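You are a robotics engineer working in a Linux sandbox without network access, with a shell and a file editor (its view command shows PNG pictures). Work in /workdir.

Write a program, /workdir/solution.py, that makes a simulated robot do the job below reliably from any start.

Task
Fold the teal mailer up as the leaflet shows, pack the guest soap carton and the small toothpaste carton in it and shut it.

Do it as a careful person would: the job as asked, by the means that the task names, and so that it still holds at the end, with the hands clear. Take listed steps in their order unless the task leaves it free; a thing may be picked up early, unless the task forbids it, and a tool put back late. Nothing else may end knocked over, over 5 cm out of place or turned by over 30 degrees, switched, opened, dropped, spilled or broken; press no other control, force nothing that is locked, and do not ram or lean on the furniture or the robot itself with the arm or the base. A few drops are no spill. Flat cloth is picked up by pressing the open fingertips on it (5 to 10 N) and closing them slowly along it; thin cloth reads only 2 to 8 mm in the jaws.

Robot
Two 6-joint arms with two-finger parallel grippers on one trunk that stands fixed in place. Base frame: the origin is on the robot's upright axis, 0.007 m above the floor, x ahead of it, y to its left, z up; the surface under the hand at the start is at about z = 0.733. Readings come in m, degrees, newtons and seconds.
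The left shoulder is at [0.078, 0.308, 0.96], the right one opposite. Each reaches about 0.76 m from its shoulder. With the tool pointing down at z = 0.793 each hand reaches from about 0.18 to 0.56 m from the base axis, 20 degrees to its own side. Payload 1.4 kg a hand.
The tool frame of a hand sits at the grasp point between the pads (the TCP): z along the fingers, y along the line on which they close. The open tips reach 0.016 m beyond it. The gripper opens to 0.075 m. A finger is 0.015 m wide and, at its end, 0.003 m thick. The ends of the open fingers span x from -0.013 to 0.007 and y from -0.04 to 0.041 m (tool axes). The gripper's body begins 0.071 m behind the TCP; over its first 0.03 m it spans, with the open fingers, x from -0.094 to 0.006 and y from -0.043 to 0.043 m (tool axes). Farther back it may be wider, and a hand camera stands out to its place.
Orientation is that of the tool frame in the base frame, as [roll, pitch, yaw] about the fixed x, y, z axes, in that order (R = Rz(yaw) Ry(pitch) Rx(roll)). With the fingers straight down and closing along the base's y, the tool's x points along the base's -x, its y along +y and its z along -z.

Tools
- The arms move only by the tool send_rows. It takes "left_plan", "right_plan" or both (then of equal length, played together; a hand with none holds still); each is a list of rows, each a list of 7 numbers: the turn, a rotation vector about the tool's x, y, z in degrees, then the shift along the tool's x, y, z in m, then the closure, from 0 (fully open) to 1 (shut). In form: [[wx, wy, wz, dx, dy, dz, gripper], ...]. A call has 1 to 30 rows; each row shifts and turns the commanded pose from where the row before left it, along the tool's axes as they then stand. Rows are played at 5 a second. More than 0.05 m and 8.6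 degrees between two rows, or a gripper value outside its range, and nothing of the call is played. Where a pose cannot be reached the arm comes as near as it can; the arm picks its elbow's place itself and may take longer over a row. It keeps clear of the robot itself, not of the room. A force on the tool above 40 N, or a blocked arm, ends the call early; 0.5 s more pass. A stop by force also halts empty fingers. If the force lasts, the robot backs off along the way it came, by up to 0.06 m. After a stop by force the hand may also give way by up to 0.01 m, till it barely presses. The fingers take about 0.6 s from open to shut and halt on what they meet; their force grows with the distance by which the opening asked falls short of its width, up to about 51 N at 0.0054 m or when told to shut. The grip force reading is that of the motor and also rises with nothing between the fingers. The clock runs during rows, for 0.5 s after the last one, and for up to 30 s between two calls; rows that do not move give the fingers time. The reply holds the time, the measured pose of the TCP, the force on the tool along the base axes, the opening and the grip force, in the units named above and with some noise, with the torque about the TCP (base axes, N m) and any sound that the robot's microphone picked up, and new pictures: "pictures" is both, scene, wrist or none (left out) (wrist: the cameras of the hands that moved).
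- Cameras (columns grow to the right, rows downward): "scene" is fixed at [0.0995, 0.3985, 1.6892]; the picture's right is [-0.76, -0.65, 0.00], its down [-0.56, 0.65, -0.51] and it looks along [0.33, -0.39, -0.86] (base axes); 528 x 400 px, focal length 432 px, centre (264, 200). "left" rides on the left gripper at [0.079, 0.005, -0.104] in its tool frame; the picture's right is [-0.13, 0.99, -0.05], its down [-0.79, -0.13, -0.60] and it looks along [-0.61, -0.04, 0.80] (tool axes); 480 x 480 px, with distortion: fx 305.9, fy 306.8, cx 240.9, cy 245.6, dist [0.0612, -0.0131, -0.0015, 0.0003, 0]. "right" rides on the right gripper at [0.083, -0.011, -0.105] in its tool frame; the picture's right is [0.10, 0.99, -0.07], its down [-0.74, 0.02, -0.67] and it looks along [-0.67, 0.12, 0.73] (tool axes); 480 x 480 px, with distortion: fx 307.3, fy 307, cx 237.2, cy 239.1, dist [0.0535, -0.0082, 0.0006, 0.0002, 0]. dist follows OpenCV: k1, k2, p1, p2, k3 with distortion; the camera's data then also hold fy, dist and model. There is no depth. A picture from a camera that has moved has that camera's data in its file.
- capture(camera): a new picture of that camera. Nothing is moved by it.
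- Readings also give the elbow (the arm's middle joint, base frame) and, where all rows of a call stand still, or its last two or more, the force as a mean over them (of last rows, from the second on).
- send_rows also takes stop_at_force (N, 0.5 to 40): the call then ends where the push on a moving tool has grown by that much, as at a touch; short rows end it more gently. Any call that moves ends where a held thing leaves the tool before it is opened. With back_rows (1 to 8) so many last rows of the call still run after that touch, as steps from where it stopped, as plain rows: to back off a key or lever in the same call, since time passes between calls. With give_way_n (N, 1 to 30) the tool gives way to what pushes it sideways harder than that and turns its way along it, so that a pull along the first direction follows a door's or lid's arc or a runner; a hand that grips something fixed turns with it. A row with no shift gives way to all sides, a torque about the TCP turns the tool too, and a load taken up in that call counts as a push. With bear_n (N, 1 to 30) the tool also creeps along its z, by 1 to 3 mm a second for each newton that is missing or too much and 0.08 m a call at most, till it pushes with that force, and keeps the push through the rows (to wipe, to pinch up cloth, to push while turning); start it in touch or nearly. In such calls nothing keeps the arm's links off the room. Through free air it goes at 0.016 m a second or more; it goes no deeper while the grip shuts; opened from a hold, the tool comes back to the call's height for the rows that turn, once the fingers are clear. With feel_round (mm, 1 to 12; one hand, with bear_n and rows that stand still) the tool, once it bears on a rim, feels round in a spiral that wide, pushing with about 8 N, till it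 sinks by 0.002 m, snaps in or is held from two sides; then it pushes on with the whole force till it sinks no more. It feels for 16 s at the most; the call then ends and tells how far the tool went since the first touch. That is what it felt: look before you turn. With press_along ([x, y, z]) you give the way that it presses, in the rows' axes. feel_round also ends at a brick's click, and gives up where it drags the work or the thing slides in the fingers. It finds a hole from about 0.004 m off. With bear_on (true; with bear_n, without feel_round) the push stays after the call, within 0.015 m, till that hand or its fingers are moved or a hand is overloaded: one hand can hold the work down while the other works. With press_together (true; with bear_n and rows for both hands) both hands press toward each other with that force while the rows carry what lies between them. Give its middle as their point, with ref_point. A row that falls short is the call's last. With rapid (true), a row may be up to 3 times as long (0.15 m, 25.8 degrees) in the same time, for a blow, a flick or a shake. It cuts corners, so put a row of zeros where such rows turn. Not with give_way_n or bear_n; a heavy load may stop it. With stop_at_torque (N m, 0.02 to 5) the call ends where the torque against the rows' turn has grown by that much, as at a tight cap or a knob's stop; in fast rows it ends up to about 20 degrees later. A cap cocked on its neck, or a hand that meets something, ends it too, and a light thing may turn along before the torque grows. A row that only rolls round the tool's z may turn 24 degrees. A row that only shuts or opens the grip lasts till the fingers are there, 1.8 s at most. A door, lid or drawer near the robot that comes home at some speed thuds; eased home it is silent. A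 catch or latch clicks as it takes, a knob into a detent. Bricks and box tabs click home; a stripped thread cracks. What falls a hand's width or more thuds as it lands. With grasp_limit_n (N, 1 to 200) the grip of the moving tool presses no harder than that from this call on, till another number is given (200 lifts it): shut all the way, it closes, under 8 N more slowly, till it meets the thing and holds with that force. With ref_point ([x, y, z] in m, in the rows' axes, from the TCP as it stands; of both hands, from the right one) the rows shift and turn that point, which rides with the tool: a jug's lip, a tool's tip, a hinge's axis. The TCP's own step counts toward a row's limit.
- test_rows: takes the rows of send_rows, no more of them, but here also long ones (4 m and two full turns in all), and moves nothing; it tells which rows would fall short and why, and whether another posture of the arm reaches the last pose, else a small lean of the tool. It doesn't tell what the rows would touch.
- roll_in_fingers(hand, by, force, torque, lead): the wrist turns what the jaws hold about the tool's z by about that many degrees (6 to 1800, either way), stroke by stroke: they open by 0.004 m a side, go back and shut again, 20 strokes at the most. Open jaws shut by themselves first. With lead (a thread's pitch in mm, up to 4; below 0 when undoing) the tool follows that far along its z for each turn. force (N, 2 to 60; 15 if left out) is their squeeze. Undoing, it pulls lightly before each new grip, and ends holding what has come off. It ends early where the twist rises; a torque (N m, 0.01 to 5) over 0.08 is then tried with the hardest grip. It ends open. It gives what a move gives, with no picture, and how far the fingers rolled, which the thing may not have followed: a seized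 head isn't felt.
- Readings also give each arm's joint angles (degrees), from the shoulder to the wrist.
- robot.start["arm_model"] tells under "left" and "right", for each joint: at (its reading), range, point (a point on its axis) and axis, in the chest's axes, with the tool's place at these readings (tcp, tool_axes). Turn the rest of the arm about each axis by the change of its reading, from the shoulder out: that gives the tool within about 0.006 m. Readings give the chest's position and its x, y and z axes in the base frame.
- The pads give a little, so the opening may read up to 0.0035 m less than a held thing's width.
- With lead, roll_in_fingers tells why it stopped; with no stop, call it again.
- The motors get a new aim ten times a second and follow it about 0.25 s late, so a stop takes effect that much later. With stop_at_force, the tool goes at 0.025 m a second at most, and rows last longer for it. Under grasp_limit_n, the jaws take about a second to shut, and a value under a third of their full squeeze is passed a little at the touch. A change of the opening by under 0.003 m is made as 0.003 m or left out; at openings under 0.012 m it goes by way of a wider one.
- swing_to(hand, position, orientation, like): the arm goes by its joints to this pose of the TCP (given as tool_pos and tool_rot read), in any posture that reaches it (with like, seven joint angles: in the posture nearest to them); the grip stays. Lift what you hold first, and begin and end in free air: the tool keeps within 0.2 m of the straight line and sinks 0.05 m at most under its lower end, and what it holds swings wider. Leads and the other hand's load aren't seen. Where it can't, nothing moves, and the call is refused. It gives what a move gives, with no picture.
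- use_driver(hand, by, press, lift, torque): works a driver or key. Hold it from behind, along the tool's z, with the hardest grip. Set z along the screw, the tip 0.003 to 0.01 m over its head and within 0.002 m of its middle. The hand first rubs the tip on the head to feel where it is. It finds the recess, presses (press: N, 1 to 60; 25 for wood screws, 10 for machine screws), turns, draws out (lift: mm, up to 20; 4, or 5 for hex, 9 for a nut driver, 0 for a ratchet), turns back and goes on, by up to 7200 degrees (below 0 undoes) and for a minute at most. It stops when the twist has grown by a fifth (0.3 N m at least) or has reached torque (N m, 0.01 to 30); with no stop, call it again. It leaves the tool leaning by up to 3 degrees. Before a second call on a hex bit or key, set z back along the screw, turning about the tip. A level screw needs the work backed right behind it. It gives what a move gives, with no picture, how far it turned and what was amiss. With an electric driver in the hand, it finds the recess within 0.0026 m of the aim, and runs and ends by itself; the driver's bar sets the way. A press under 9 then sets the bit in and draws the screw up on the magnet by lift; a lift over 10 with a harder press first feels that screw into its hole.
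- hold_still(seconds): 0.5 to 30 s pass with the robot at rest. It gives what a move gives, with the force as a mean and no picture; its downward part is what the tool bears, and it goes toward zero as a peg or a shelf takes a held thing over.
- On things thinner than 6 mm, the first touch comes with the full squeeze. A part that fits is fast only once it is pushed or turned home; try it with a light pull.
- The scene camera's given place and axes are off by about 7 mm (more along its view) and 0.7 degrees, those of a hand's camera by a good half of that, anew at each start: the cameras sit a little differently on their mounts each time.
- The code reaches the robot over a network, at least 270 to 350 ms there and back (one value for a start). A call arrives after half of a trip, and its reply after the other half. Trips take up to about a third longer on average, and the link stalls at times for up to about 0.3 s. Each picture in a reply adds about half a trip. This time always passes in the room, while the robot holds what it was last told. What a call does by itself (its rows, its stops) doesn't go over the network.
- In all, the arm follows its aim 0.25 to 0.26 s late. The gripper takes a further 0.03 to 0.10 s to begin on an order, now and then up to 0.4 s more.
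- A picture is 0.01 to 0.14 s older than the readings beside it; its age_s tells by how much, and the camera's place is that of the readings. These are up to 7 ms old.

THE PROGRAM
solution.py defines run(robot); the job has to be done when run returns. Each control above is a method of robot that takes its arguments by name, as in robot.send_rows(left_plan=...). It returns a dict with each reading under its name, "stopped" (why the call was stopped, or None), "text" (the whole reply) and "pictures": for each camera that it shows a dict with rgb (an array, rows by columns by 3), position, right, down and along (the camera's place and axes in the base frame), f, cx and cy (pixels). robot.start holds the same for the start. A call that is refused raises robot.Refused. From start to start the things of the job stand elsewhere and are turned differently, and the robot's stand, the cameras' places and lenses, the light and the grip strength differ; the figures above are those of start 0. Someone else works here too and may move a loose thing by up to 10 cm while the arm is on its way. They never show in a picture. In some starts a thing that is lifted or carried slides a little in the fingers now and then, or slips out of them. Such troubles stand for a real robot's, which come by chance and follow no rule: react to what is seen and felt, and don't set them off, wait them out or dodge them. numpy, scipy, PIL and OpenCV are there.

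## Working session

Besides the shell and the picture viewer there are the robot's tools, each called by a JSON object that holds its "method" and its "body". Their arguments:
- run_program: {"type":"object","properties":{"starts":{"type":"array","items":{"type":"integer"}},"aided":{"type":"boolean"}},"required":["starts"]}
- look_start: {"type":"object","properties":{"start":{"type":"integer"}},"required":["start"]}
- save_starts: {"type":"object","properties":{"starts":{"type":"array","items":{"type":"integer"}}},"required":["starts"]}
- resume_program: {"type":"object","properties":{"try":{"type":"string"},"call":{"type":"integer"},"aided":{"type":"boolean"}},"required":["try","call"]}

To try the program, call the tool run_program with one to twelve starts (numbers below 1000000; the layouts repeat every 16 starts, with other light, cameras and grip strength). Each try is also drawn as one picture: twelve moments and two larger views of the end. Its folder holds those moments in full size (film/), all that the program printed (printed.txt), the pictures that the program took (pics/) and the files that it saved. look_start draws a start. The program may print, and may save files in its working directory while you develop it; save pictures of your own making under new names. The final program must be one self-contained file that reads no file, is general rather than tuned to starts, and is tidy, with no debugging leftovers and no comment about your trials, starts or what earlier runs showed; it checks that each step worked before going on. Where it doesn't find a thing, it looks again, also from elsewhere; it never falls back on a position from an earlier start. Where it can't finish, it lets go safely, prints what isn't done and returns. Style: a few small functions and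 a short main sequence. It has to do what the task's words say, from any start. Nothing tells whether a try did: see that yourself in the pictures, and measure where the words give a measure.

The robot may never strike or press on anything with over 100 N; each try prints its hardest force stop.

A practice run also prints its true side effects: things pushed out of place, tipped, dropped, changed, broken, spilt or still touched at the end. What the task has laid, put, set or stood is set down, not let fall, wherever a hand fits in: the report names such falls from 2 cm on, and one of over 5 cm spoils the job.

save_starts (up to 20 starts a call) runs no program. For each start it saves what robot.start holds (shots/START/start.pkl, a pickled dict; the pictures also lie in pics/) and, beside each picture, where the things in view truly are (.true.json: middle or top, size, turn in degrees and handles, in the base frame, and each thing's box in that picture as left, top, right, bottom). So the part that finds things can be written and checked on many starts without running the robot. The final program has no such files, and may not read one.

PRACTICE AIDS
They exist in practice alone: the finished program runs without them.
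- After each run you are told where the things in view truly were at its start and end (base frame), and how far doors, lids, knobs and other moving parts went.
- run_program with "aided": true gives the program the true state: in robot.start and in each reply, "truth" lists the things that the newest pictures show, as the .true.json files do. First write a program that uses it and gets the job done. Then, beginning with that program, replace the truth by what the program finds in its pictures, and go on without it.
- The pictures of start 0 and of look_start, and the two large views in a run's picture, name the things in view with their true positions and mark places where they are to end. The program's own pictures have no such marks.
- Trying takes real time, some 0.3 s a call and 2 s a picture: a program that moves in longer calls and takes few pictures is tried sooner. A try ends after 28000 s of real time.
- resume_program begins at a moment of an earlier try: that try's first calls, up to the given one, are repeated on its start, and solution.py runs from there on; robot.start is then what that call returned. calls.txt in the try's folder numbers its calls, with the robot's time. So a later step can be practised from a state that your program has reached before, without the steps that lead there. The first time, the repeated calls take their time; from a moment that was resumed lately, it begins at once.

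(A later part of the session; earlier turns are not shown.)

View /workdir/v/a.png

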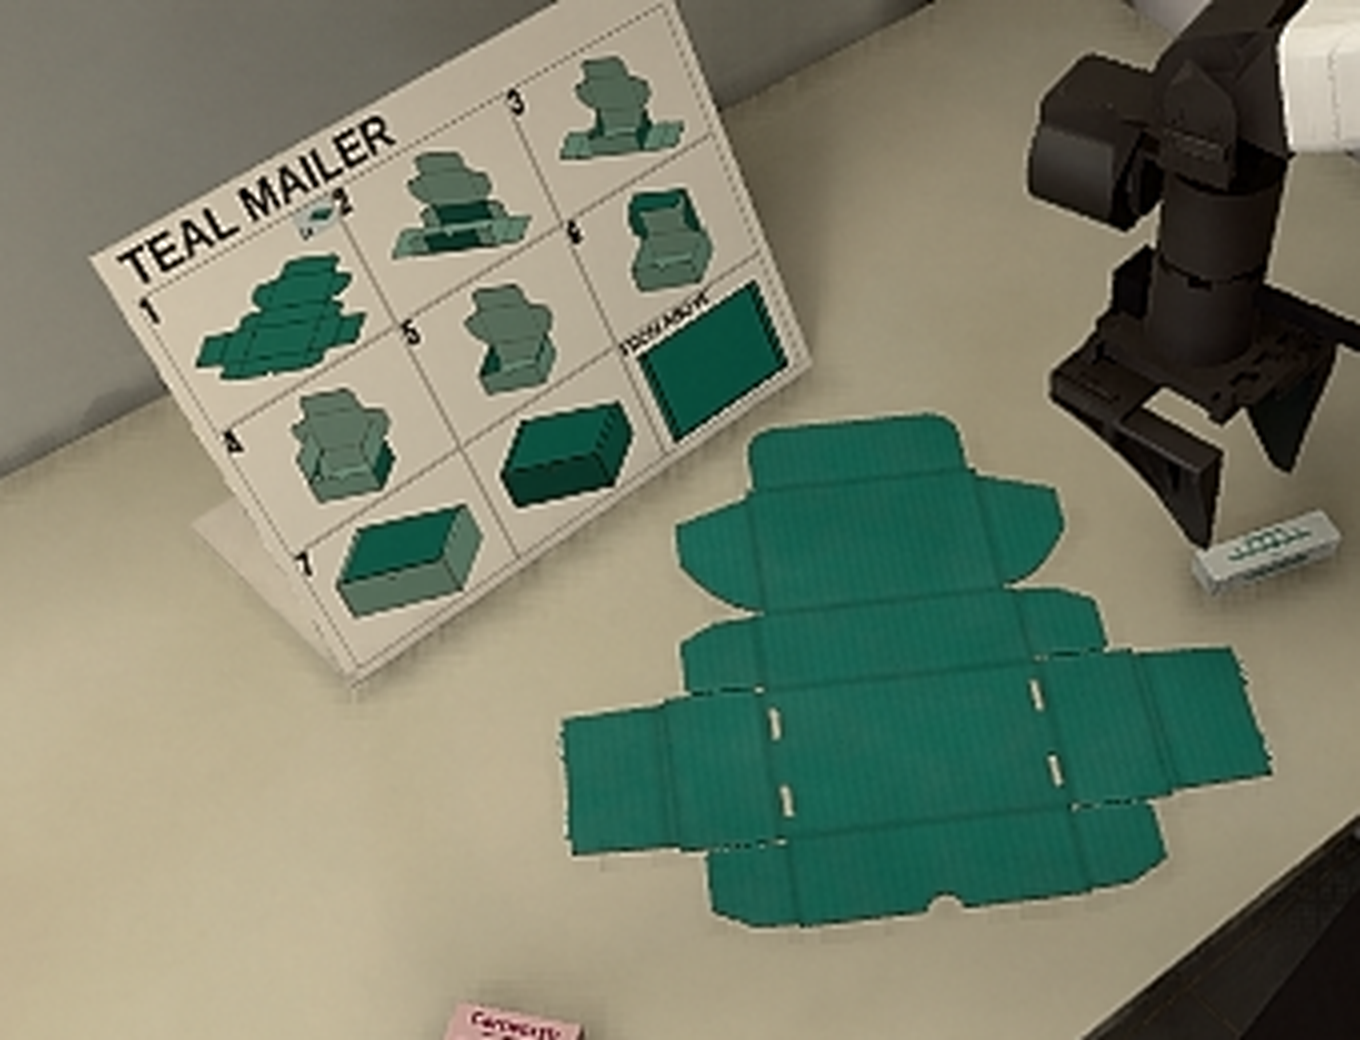

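View /workdir/v/m0.png

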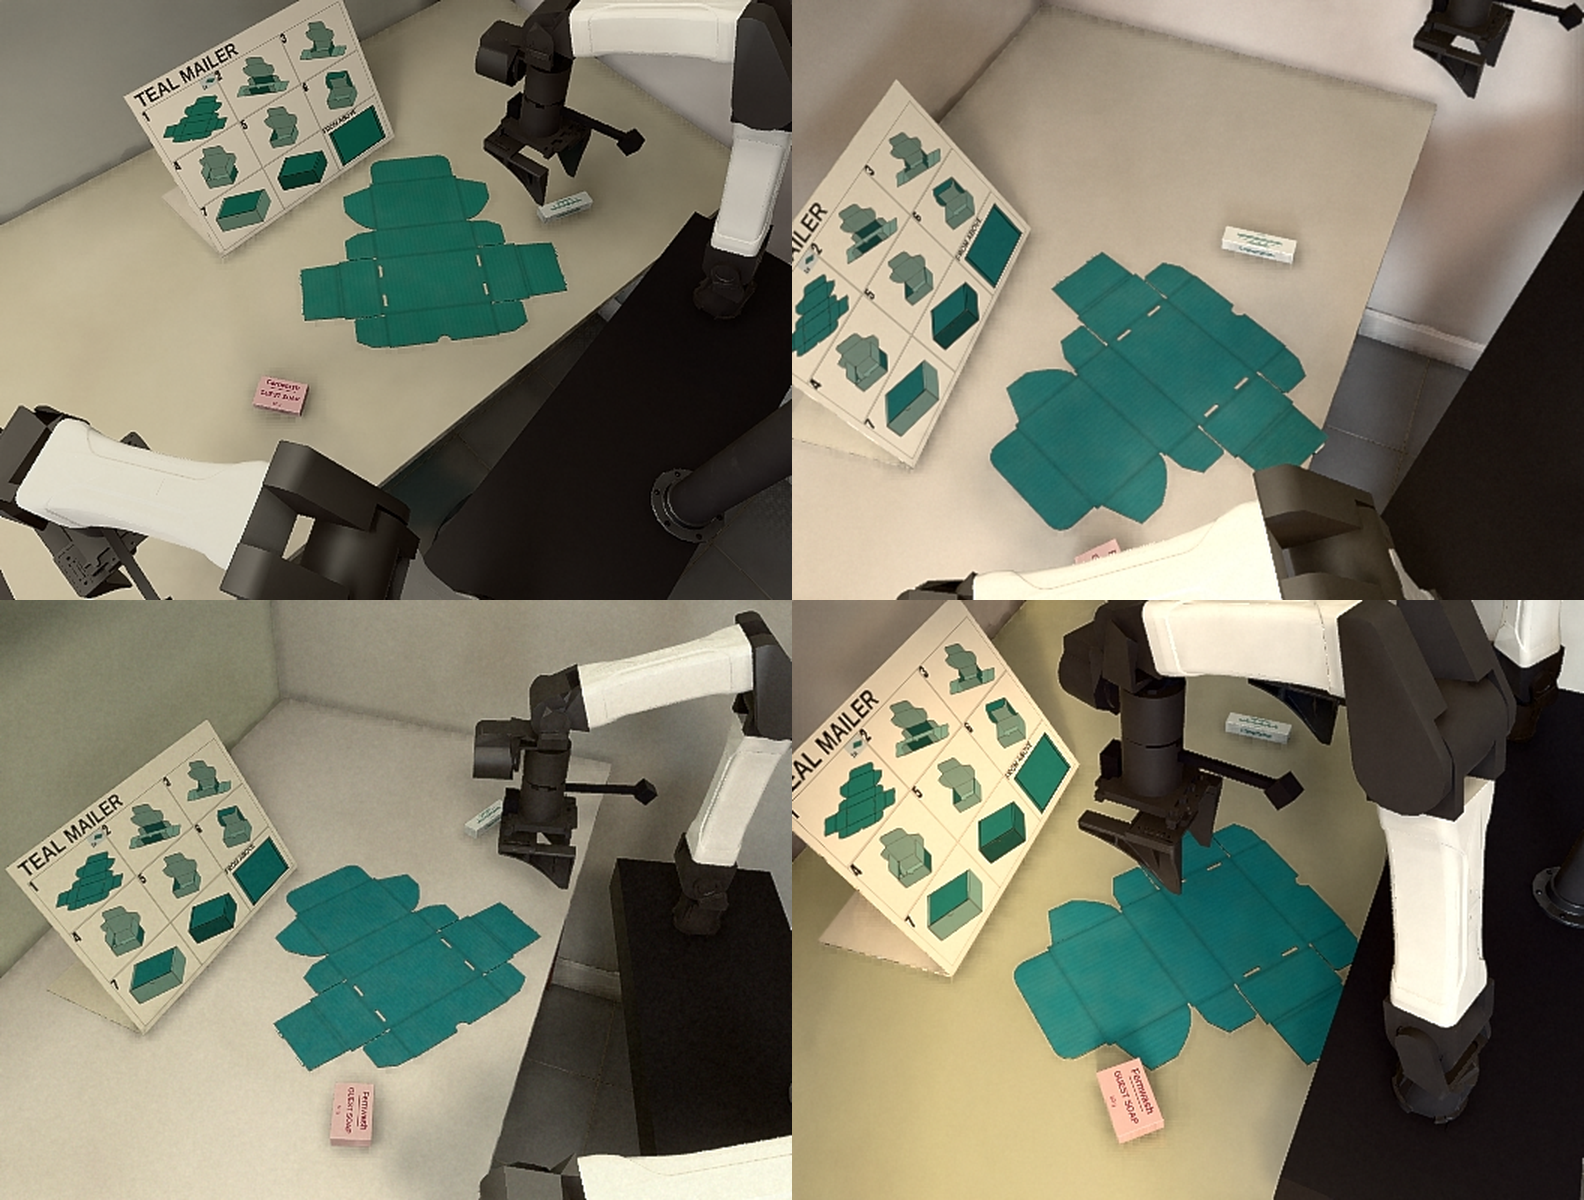

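View /workdir/v/m1.png

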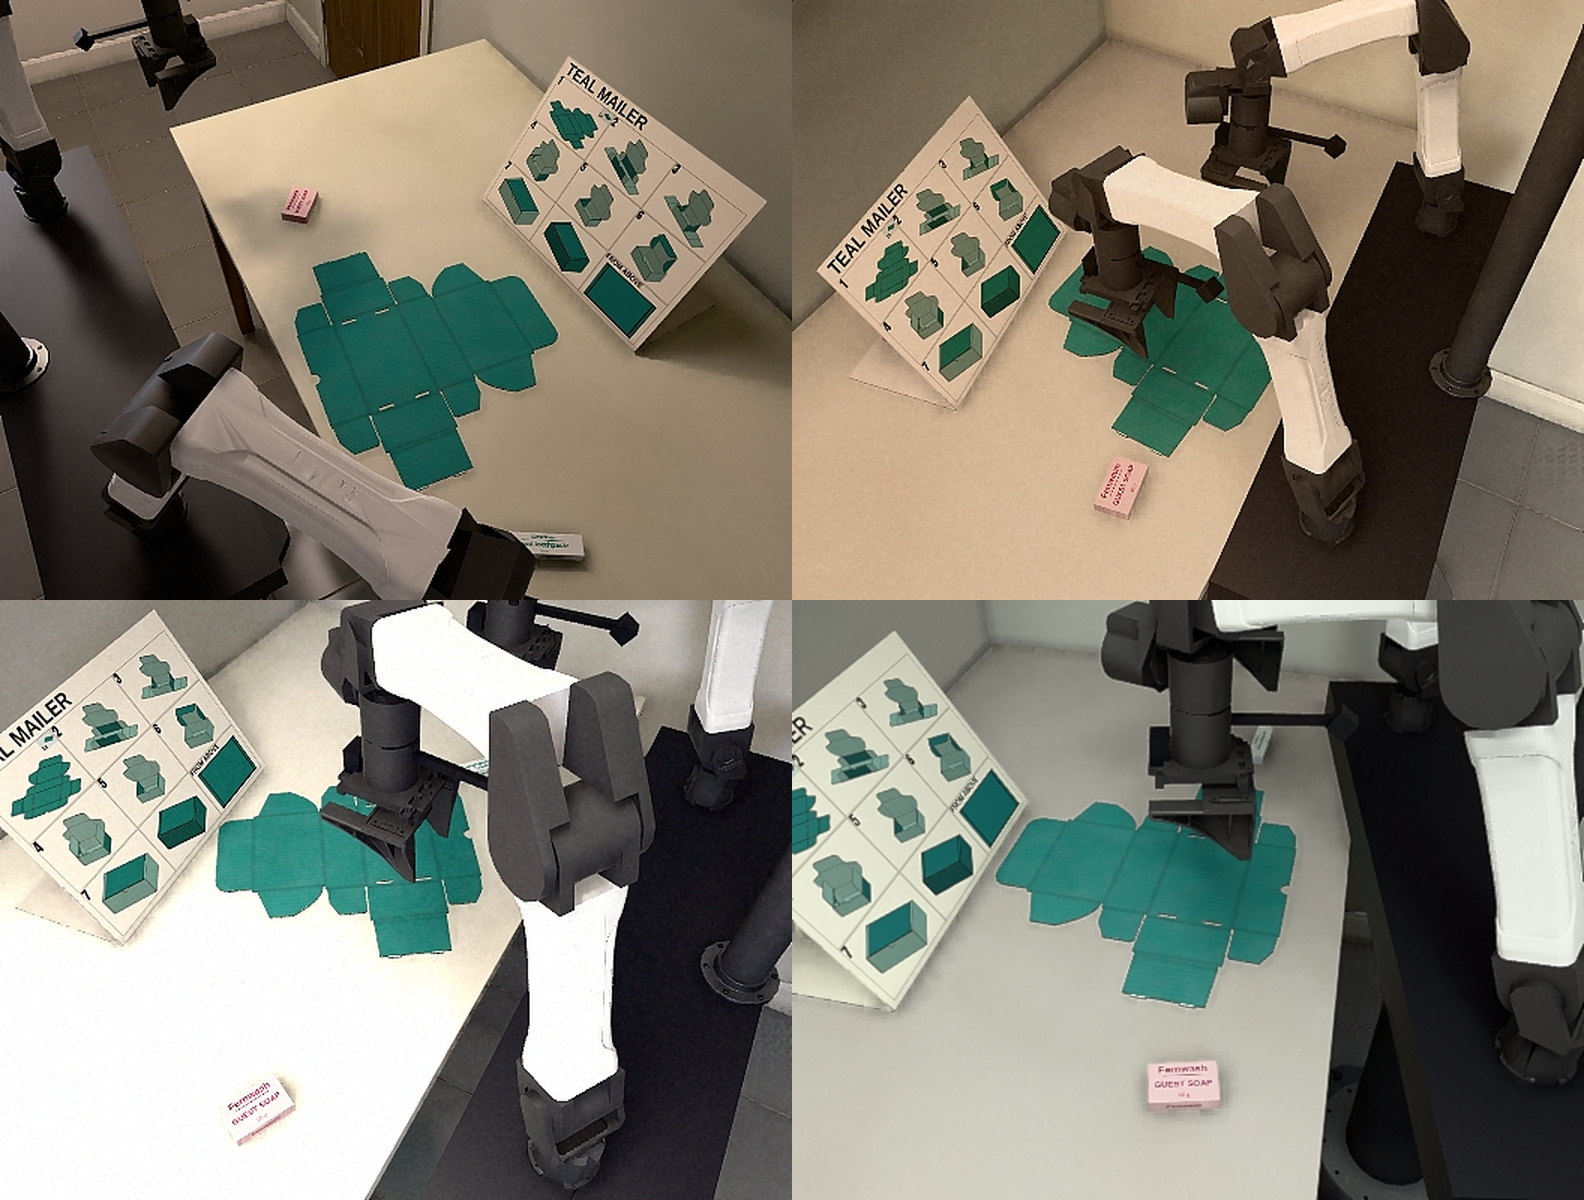

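View /workdir/v/m2.png

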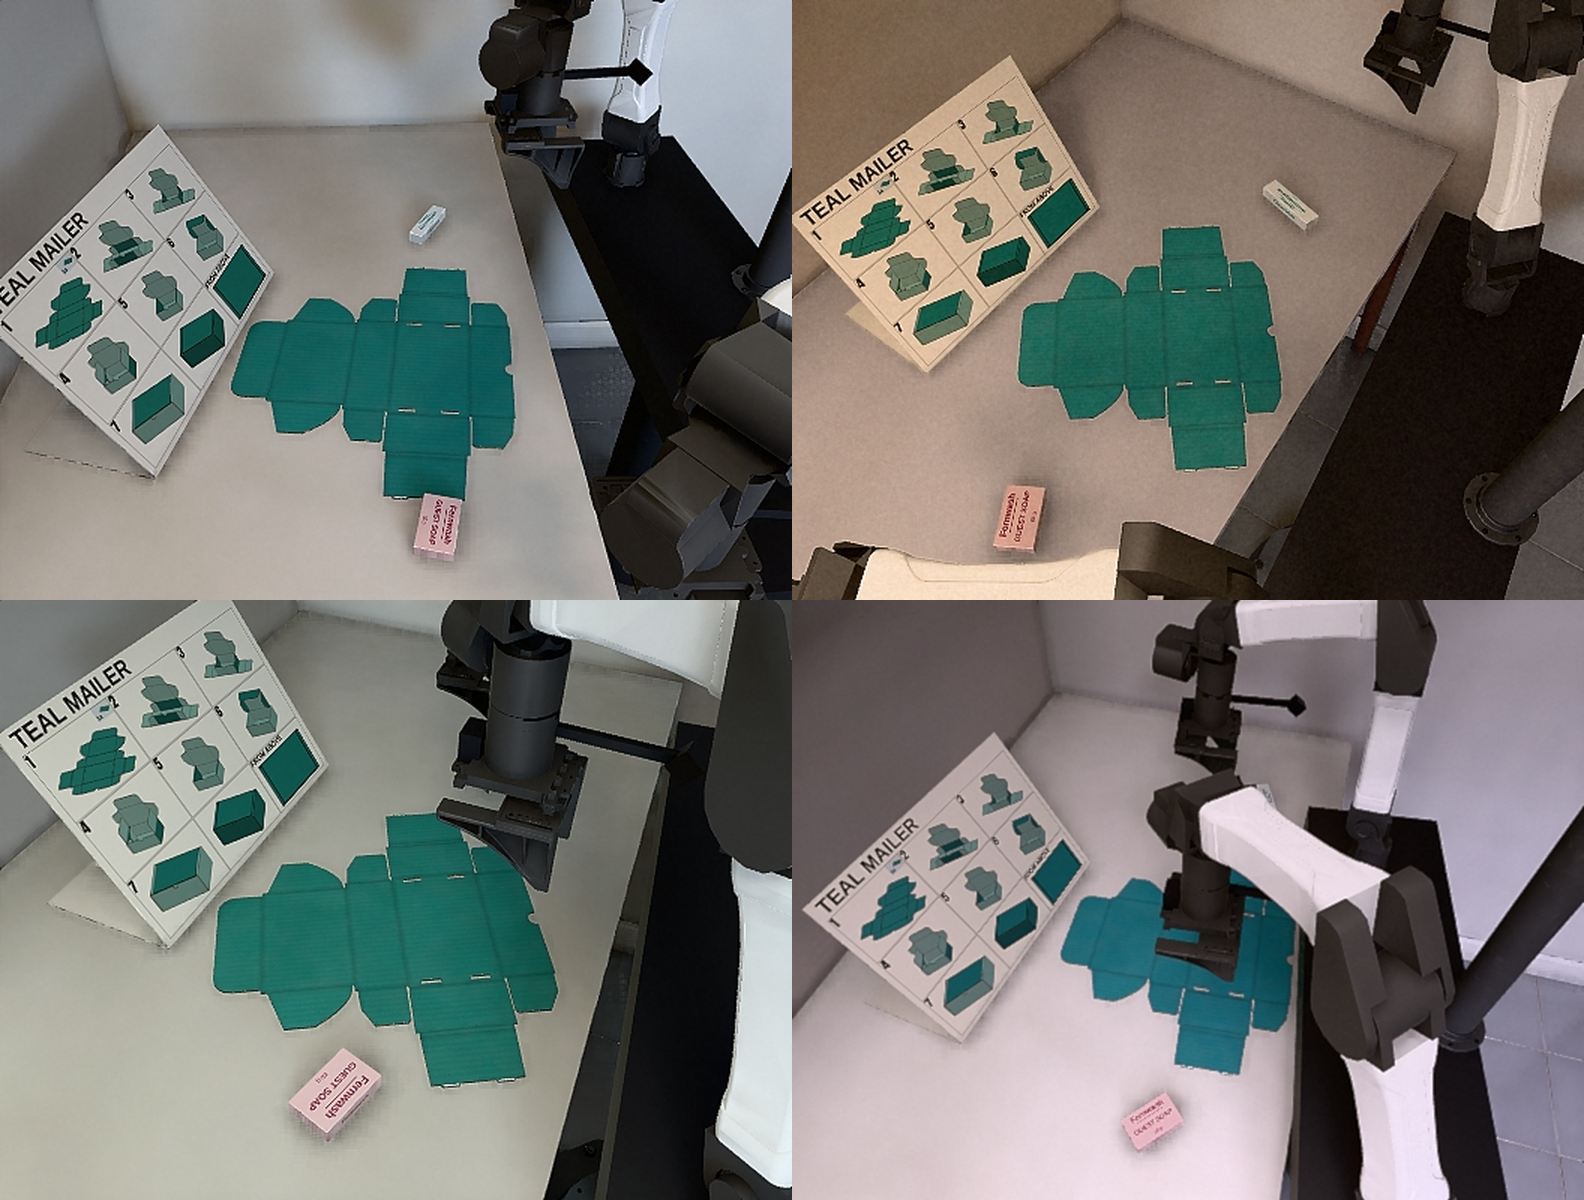

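View /workdir/v/m3.png

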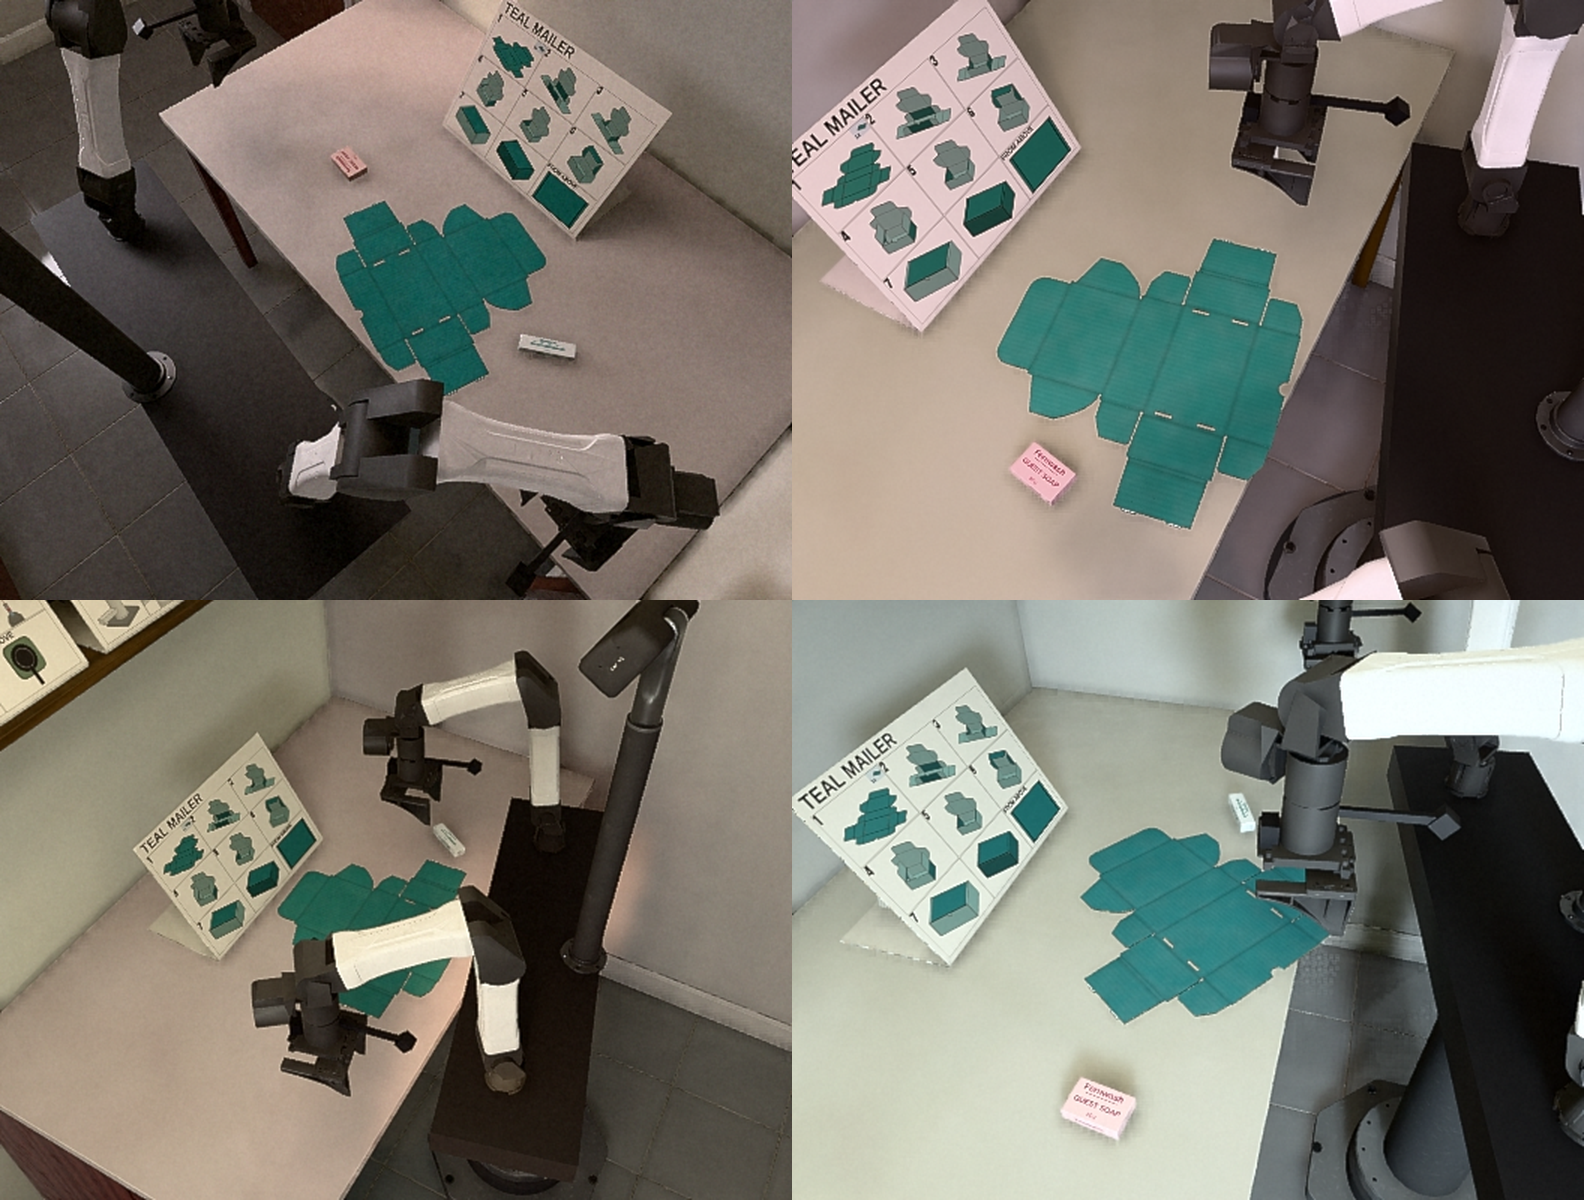

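```bash
cd /workdir; python3 -c "
import json,pickle
for s in range(16):
    T={}
    for c in ['scene','left','right']:
        for t in json.load(open(f'shots/{s}/pics/000_{c}.true.json'))['things']: T[t['name']]=t
    d=pickle.load(open(f'shots/{s}/start.pkl','rb'))
    print('==',s,d['left_tool_pos'],d['right_tool_pos'],d['pictures']['scene']['position'],d['pictures']['scene']['f'])
    for n,t in T.items():
        if 'moves' not in t: print('  ',n,{k:v for k,v in t.items() if k not in('name','box')})
"
```

```text
== 0 [0.3717, 0.4497, 0.9475] [0.3372, -0.2565, 0.9441] [0.0995 0.3985 1.6892] 432.5
   teal mailer {'centre': [0.444, -0.121, 0.735], 'size': [0.186, 0.113, 0.003], 'yaw': -132.0, 'tilt': 0, 'foot_top_z': [0.733, 0.736]}
   guest soap carton {'centre': [0.484, 0.201, 0.742], 'size': [0.074, 0.048, 0.018], 'yaw': -151.0, 'tilt': 0, 'foot_top_z': [0.733, 0.752]}
   teal mailer inside {'top': [0.447, -0.124, 0.736], 'size': [0.142, 0.086], 'yaw': -132.0}
   small toothpaste carton {'centre': [0.358, -0.4, 0.743], 'size': [0.1, 0.027, 0.019], 'yaw': -116.0, 'tilt': 0, 'foot_top_z': [0.733, 0.752]}
== 1 [0.2716, 0.5756, 0.9525] [0.3659, -0.4615, 0.9489] [0.1228 0.5843 1.7313] 549.5
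   teal mailer {'centre': [0.503, 0.091, 0.741], 'size': [0.186, 0.113, 0.003], 'yaw': -8.0, 'tilt': 0, 'foot_top_z': [0.74, 0.743]}
   guest soap carton {'centre': [0.384, 0.393, 0.75], 'size': [0.083, 0.053, 0.02], 'yaw': 153.0, 'tilt': 0, 'foot_top_z': [0.74, 0.76]}
   teal mailer inside {'top': [0.504, 0.095, 0.743], 'size': [0.142, 0.086], 'yaw': -8.0}
   small toothpaste carton {'centre': [0.527, -0.141, 0.751], 'size': [0.112, 0.03, 0.021], 'yaw': 20.0, 'tilt': 0, 'foot_top_z': [0.74, 0.761]}
== 2 [0.3162, 0.3463, 0.9582] [0.2696, -0.2873, 0.9584] [0.4073 0.5298 1.6336] 493.4
   teal mailer {'centre': [0.47, -0.225, 0.75], 'size': [0.186, 0.113, 0.003], 'yaw': -137.0, 'tilt': 0, 'foot_top_z': [0.748, 0.751]}
   guest soap carton {'centre': [0.525, 0.029, 0.758], 'size': [0.082, 0.053, 0.02], 'yaw': 96.0, 'tilt': 0, 'foot_top_z': [0.748, 0.768]}
   teal mailer inside {'top': [0.473, -0.227, 0.751], 'size': [0.142, 0.086], 'yaw': -137.0}
   small toothpaste carton {'centre': [0.374, -0.641, 0.759], 'size': [0.11, 0.029, 0.021], 'yaw': -125.0, 'tilt': 0, 'foot_top_z': [0.748, 0.769]}
== 3 [0.3448, 0.1918, 0.9499] [0.2676, -0.054, 0.9873] [0.1565 0.6708 1.4961] 485.3
   teal mailer {'centre': [0.33, 0.088, 0.741], 'size': [0.186, 0.113, 0.003], 'yaw': -35.0, 'tilt': 0, 'foot_top_z': [0.739, 0.742]}
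   guest soap carton {'centre': [0.341, 0.377, 0.749], 'size': [0.079, 0.05, 0.019], 'yaw': 134.0, 'tilt': 0, 'foot_top_z': [0.739, 0.759]}
   teal mailer inside {'top': [0.332, 0.092, 0.742], 'size': [0.142, 0.086], 'yaw': -35.0}
   small toothpaste carton {'centre': [0.429, -0.298, 0.749], 'size': [0.106, 0.028, 0.02], 'yaw': -176.0, 'tilt': 0, 'foot_top_z': [0.739, 0.76]}
== 4 [0.3068, 0.3798, 0.9552] [0.2258, -0.6108, 0.9581] [ 0.1535 -0.7027  1.6593] 444.0
   teal mailer {'centre': [0.442, -0.177, 0.747], 'size': [0.186, 0.113, 0.003], 'yaw': -98.0, 'tilt': 0, 'foot_top_z': [0.745, 0.748]}
   guest soap carton {'centre': [0.471, 0.2, 0.755], 'size': [0.077, 0.049, 0.019], 'yaw': 47.0, 'tilt': 0, 'foot_top_z': [0.745, 0.764]}
   teal mailer inside {'top': [0.446, -0.178, 0.748], 'size': [0.142, 0.086], 'yaw': -98.0}
   small toothpaste carton {'centre': [0.475, -0.546, 0.755], 'size': [0.104, 0.028, 0.02], 'yaw': -32.0, 'tilt': 0, 'foot_top_z': [0.745, 0.765]}
== 5 [0.3506, 0.1786, 0.9588] [0.3054, -0.1276, 0.9586] [0.0365 0.8083 1.8146] 549.5
   teal mailer {'centre': [0.334, 0.016, 0.749], 'size': [0.186, 0.113, 0.003], 'yaw': -96.0, 'tilt': 0, 'foot_top_z': [0.748, 0.751]}
   guest soap carton {'centre': [0.343, 0.321, 0.758], 'size': [0.081, 0.052, 0.02], 'yaw': -84.0, 'tilt': 0, 'foot_top_z': [0.748, 0.768]}
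   teal mailer inside {'top': [0.338, 0.016, 0.751], 'size': [0.142, 0.086], 'yaw': -96.0}
   small toothpaste carton {'centre': [0.341, -0.29, 0.758], 'size': [0.11, 0.029, 0.021], 'yaw': -168.0, 'tilt': 0, 'foot_top_z': [0.748, 0.769]}
== 6 [0.3112, 0.114, 0.9948] [0.298, -0.1461, 1.0244] [0.0809 0.6016 1.5419] 463.8
   teal mailer {'centre': [0.465, -0.096, 0.745], 'size': [0.186, 0.113, 0.003], 'yaw': -54.0, 'tilt': 0, 'foot_top_z': [0.744, 0.747]}
   guest soap carton {'centre': [0.391, 0.38, 0.753], 'size': [0.076, 0.049, 0.019], 'yaw': -115.0, 'tilt': 0, 'foot_top_z': [0.744, 0.763]}
   teal mailer inside {'top': [0.468, -0.094, 0.747], 'size': [0.142, 0.086], 'yaw': -54.0}
   small toothpaste carton {'centre': [0.417, -0.317, 0.754], 'size': [0.102, 0.027, 0.02], 'yaw': 51.0, 'tilt': 0, 'foot_top_z': [0.744, 0.764]}
== 7 [0.3229, 0.0838, 0.9542] [0.2831, -0.1768, 1.0049] [0.3638 0.6883 1.406 ] 478.8
   teal mailer {'centre': [0.364, -0.065, 0.745], 'size': [0.186, 0.113, 0.003], 'yaw': -102.0, 'tilt': 0, 'foot_top_z': [0.743, 0.746]}
   guest soap carton {'centre': [0.38, 0.273, 0.752], 'size': [0.074, 0.047, 0.018], 'yaw': -175.0, 'tilt': 0, 'foot_top_z': [0.743, 0.761]}
   teal mailer inside {'top': [0.367, -0.066, 0.746], 'size': [0.142, 0.086], 'yaw': -102.0}
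   small toothpaste carton {'centre': [0.27, -0.404, 0.753], 'size': [0.099, 0.026, 0.019], 'yaw': -104.0, 'tilt': 0, 'foot_top_z': [0.743, 0.762]}
== 8 [0.2661, 0.463, 0.9563] [0.2536, -0.0966, 1.0203] [0.5386 0.7298 1.5306] 472.3
   teal mailer {'centre': [0.43, 0.011, 0.748], 'size': [0.186, 0.113, 0.003], 'yaw': -99.0, 'tilt': 0, 'foot_top_z': [0.747, 0.75]}
   guest soap carton {'centre': [0.453, 0.277, 0.756], 'size': [0.073, 0.047, 0.018], 'yaw': 74.0, 'tilt': 0, 'foot_top_z': [0.747, 0.765]}
   teal mailer inside {'top': [0.434, 0.01, 0.75], 'size': [0.142, 0.086], 'yaw': -99.0}
   small toothpaste carton {'centre': [0.395, -0.333, 0.756], 'size': [0.099, 0.026, 0.019], 'yaw': -123.0, 'tilt': 0, 'foot_top_z': [0.747, 0.766]}
== 9 [0.3637, 0.464, 0.9479] [0.274, -0.5755, 0.9484] [0.1366 0.435  1.7023] 478.5
   teal mailer {'centre': [0.424, -0.105, 0.736], 'size': [0.186, 0.113, 0.003], 'yaw': -57.0, 'tilt': 0, 'foot_top_z': [0.735, 0.738]}
   guest soap carton {'centre': [0.49, 0.276, 0.745], 'size': [0.084, 0.054, 0.02], 'yaw': -65.0, 'tilt': 0, 'foot_top_z': [0.735, 0.755]}
   teal mailer inside {'top': [0.428, -0.103, 0.738], 'size': [0.142, 0.086], 'yaw': -57.0}
   small toothpaste carton {'centre': [0.415, -0.422, 0.746], 'size': [0.113, 0.03, 0.022], 'yaw': -22.0, 'tilt': 0, 'foot_top_z': [0.735, 0.757]}
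== 10 [0.2678, 0.0355, 0.9793] [0.3514, -0.229, 0.9412] [0.2327 0.5595 1.4231] 489.0
   teal mailer {'centre': [0.388, -0.058, 0.732], 'size': [0.186, 0.113, 0.003], 'yaw': -64.0, 'tilt': 0, 'foot_top_z': [0.73, 0.733]}
   guest soap carton {'centre': [0.424, 0.211, 0.74], 'size': [0.083, 0.053, 0.02], 'yaw': 70.0, 'tilt': 0, 'foot_top_z': [0.73, 0.75]}
   teal mailer inside {'top': [0.392, -0.057, 0.733], 'size': [0.142, 0.086], 'yaw': -64.0}
   small toothpaste carton {'centre': [0.383, -0.399, 0.741], 'size': [0.112, 0.03, 0.021], 'yaw': -125.0, 'tilt': 0, 'foot_top_z': [0.73, 0.752]}
== 11 [0.2719, -0.0076, 0.9594] [0.315, -0.3656, 0.9804] [0.2774 0.4483 1.5833] 378.8
   teal mailer {'centre': [0.284, -0.149, 0.748], 'size': [0.186, 0.113, 0.003], 'yaw': -91.0, 'tilt': 0, 'foot_top_z': [0.747, 0.75]}
   guest soap carton {'centre': [0.355, 0.168, 0.756], 'size': [0.075, 0.048, 0.018], 'yaw': -138.0, 'tilt': 0, 'foot_top_z': [0.747, 0.765]}
   teal mailer inside {'top': [0.288, -0.149, 0.75], 'size': [0.142, 0.086], 'yaw': -91.0}
   small toothpaste carton {'centre': [0.239, -0.553, 0.756], 'size': [0.101, 0.027, 0.019], 'yaw': 106.0, 'tilt': 0, 'foot_top_z': [0.747, 0.766]}
== 12 [0.3599, 0.4763, 0.9465] [0.2828, -0.5667, 0.948] [ 0.1051 -0.4813  1.7305] 368.1
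   teal mailer {'centre': [0.437, -0.099, 0.737], 'size': [0.186, 0.113, 0.003], 'yaw': -102.0, 'tilt': 0, 'foot_top_z': [0.735, 0.738]}
   guest soap carton {'centre': [0.53, 0.239, 0.745], 'size': [0.077, 0.049, 0.019], 'yaw': 87.0, 'tilt': 0, 'foot_top_z': [0.735, 0.754]}
   teal mailer inside {'top': [0.441, -0.099, 0.738], 'size': [0.142, 0.086], 'yaw': -102.0}
   small toothpaste carton {'centre': [0.558, -0.36, 0.745], 'size': [0.104, 0.028, 0.02], 'yaw': -51.0, 'tilt': 0, 'foot_top_z': [0.735, 0.755]}
== 13 [0.3671, 0.4568, 0.9501] [0.3091, -0.2479, 0.9473] [0.3231 0.4873 1.7061] 532.7
   teal mailer {'centre': [0.405, -0.054, 0.738], 'size': [0.186, 0.113, 0.003], 'yaw': -95.0, 'tilt': 0, 'foot_top_z': [0.737, 0.74]}
   guest soap carton {'centre': [0.573, 0.145, 0.746], 'size': [0.072, 0.046, 0.018], 'yaw': 154.0, 'tilt': 0, 'foot_top_z': [0.737, 0.755]}
   teal mailer inside {'top': [0.409, -0.055, 0.74], 'size': [0.142, 0.086], 'yaw': -95.0}
   small toothpaste carton {'centre': [0.376, -0.484, 0.746], 'size': [0.097, 0.026, 0.019], 'yaw': -82.0, 'tilt': 0, 'foot_top_z': [0.737, 0.756]}
== 14 [0.2923, 0.4191, 0.986] [0.3112, -0.2428, 0.9547] [0.05   1.0535 2.121 ] 549.5
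   teal mailer {'centre': [0.328, -0.065, 0.746], 'size': [0.186, 0.113, 0.003], 'yaw': -102.0, 'tilt': 0, 'foot_top_z': [0.745, 0.748]}
   guest soap carton {'centre': [0.439, 0.204, 0.754], 'size': [0.075, 0.048, 0.018], 'yaw': -42.0, 'tilt': 0, 'foot_top_z': [0.745, 0.763]}
   teal mailer inside {'top': [0.332, -0.066, 0.748], 'size': [0.142, 0.086], 'yaw': -102.0}
   small toothpaste carton {'centre': [0.293, -0.365, 0.754], 'size': [0.101, 0.027, 0.019], 'yaw': 135.0, 'tilt': 0, 'foot_top_z': [0.745, 0.764]}
== 15 [0.3108, 0.1143, 0.9566] [0.2522, -0.4787, 0.9539] [0.4157 0.6425 1.4463] 414.3
   teal mailer {'centre': [0.446, -0.034, 0.746], 'size': [0.186, 0.113, 0.003], 'yaw': -134.0, 'tilt': 0, 'foot_top_z': [0.744, 0.747]}
   guest soap carton {'centre': [0.571, 0.289, 0.753], 'size': [0.075, 0.048, 0.018], 'yaw': 164.0, 'tilt': 0, 'foot_top_z': [0.744, 0.763]}
   teal mailer inside {'top': [0.449, -0.037, 0.747], 'size': [0.142, 0.086], 'yaw': -134.0}
   small toothpaste carton {'centre': [0.435, -0.338, 0.754], 'size': [0.1, 0.027, 0.019], 'yaw': 107.0, 'tilt': 0, 'foot_top_z': [0.744, 0.764]}
```

```bash
cd /workdir; cat > geo.py <<'E'
import json,pickle,numpy as np,collections
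A=collections.defaultdict(list)
for s in range(16):
    T={}
    for c in ['scene','left','right']:
        for t in json.load(open(f'shots/{s}/pics/000_{c}.true.json'))['things']: T[t['name']]=t
    m=T['teal mailer']; c=np.array(m['centre'])
    if 'teal mailer tuck flap' not in T: continue
    v=np.array(T['teal mailer tuck flap']['centre'])-c
    a=np.arctan2(v[1],v[0])-np.pi/2
    R=np.array([[np.cos(a),-np.sin(a),0],[np.sin(a),np.cos(a),0],[0,0,1]])
    for n,t in T.items():
        if 'moves' in t:
            A[n].append(np.r_[(np.array(t['centre'])-c)@R,(np.array(t['pivot'])-c)@R,np.array(t['axis'])@R/1000,(np.array(t.get('handles',[c])[0])-c)@R,np.array(t['shut_open'])/1000])
np.set_printoptions(precision=1,suppress=True,linewidth=200)
for n,v in sorted(A.items()): print(n[12:].ljust(18),len(v),np.mean(v,0)*1000)
E
python3 geo.py
```

```text
back wall          3 [-0.3 88.1  0.  -0.6 56.6  0.   1.  -0.   0.   0.   0.   0.  90.   0. ]
front wall         3 [ -0.3 -87.3   0.   -0.3 -56.6   0.   -1.    0.    0.    0.    0.    0.   90.    0. ]
left back ear      4 [-115.3   86.8    0.   -90.3   89.     0.     0.     1.     0.  -134.7   83.     0.    90.     0. ]
left inner wall    1 [-193.9    0.6    0.  -163.7    0.9    0.     0.     1.     0.  -218.3    0.7    0.    90.     0. ]
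left lid wing      2 [-105.3  175.2    0.   -82.3  172.9    0.     0.     1.     0.  -127.9  186.2    0.    90.     0. ]
left outer wall    3 [-125.6    0.2    0.   -93.8    0.1    0.     0.     1.     0.     0.     0.     0.    90.     0. ]
left wall top      1 [-160.1    1.     0.  -156.5    1.     0.     0.     1.     0.     0.     0.     0.    90.     0. ]
lid                4 [  0.2 174.8   0.   -0.3 119.9   0.    1.   -0.    0.    0.    0.    0.   90.    0. ]
right back ear     3 [114.7  86.6   0.   89.7  88.6   0.   -0.   -1.    0.  133.9  82.5   0.   90.    0. ]
right front ear    3 [114.4 -86.9   0.   89.4 -89.2   0.   -0.   -1.    0.  134.1 -82.8   0.   90.    0. ]
right inner wall   2 [193.9  -0.5   0.  162.8  -0.4   0.   -0.   -1.    0.  217.1  -0.3   0.   90.    0. ]
right lid wing     3 [105.2 175.    0.   82.3 172.7   0.   -0.   -1.    0.  127.8 185.8   0.   90.    0. ]
right outer wall   2 [124.4  -0.1   0.   93.   -0.1   0.   -0.   -1.    0.    0.    0.    0.   90.    0. ]
right wall top     2 [159.8  -0.1   0.  156.2  -0.3   0.   -0.   -1.    0.    0.    0.    0.   90.    0. ]
tuck flap          4 [  0.  257.4   0.    0.1 229.5   0.    1.   -0.    0.    0.1 277.5   0.   90.    0. ]
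```

{"method": "look_start", "body": {"start": 1}}

```text
clock: 0.0
left_tool_pos: [0.2716, 0.5756, 0.9525]
left_tool_rot: [179.4, 0.2, -179.2]
left_force: [0.7, -0.3, 0.6]
left_ft_torque: [-0.02, 0.0, -0.02]
left_gripper_width: 0.075
left_finger_force: 0.0
left_joint angles: [-47.1, 22.7, 0.0, 83.5, 73.3, 90.2, -46.3]
left_elbow: [0.1429, 0.389, 1.204]
right_tool_pos: [0.3659, -0.4615, 0.9489]
right_tool_rot: [-179.2, 0.4, 179.3]
right_force: [0.3, 0.2, 0.6]
right_ft_torque: [0.02, 0.02, -0.01]
right_gripper_width: 0.075
right_finger_force: 0.0
right_joint angles: [-24.6, 24.7, 0.0, 81.4, 73.2, 90.6, -23.9]
right_elbow: [0.1779, -0.354, 1.2001]
chest position: [0.0001, -0.0001, 0.9599]
chest axes: [[1.0, 0.0, 0.0], [0.0, 1.0, 0.0], [0.0, 0.0, 1.0]]
pictures: runs/002_start1/pics/000_scene.png, runs/002_start1/pics/000_right.png, runs/002_start1/pics/000_left.png
```

```bash
cd /workdir; cat > rect.py <<'E'
import json,pickle,numpy as np,cv2,sys
def truth(s):
    T={}
    for c in ['scene','left','right']:
        for t in json.load(open(f'shots/{s}/pics/000_{c}.true.json'))['things']: T[t['name']]=t
    return T
def proj(p,P):
    d=P-np.array(p['position']); z=d@p['along']; x=d@p['right']/z; y=d@p['down']/z
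    if 'dist' in p:
        k1,k2,p1,p2,k3=p['dist']; r=x*x+y*y; g=1+k1*r+k2*r*r
        x,y=x*g+2*p1*x*y+p2*(r+2*x*x),y*g+p1*(r+2*y*y)+2*p2*x*y
    return np.stack([p['cx']+p['f']*x,p['cy']+p.get('fy',p['f'])*y],-1)
if __name__=='__main__':
    s=int(sys.argv[1]); cam=sys.argv[2]
    d=pickle.load(open(f'shots/{s}/start.pkl','rb')); m=truth(s)['teal mailer']
    a=np.radians(m['yaw']); R=np.array([[np.cos(a),-np.sin(a),0],[np.sin(a),np.cos(a),0],[0,0,1]])
    X,Y=np.meshgrid(np.arange(-250,250,.4),np.arange(320,-160,-.4))
    P=np.stack([X,Y,0*X+1.5],-1)/1000@R.T+m['centre']
    uv=proj(d['pictures'][cam],P).astype(np.float32)
    im=cv2.remap(d['pictures'][cam]['rgb'],uv[...,0],uv[...,1],cv2.INTER_CUBIC)
    cv2.imwrite('v/a.png',im[...,::-1])
E
python3 rect.py 10 scene
python3 -c "
from PIL import Image
im=Image.open('shots/10/pics/000_scene.png')
im.crop((0,0,230,240)).resize((1150,1200),Image.LANCZOS).save('v/b.png')
W=Image.new('RGB',(480*3,480*2))
for i,(s,c) in enumerate([(10,'left'),(11,'left'),(8,'right'),(3,'left'),(5,'right'),(6,'right')]):
    W.paste(Image.open(f'shots/{s}/pics/000_{c}.png').rotate(180),((i%3)*480,(i//3)*480))
W.save('v/c.png')
"
```

```text
(no output)
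```

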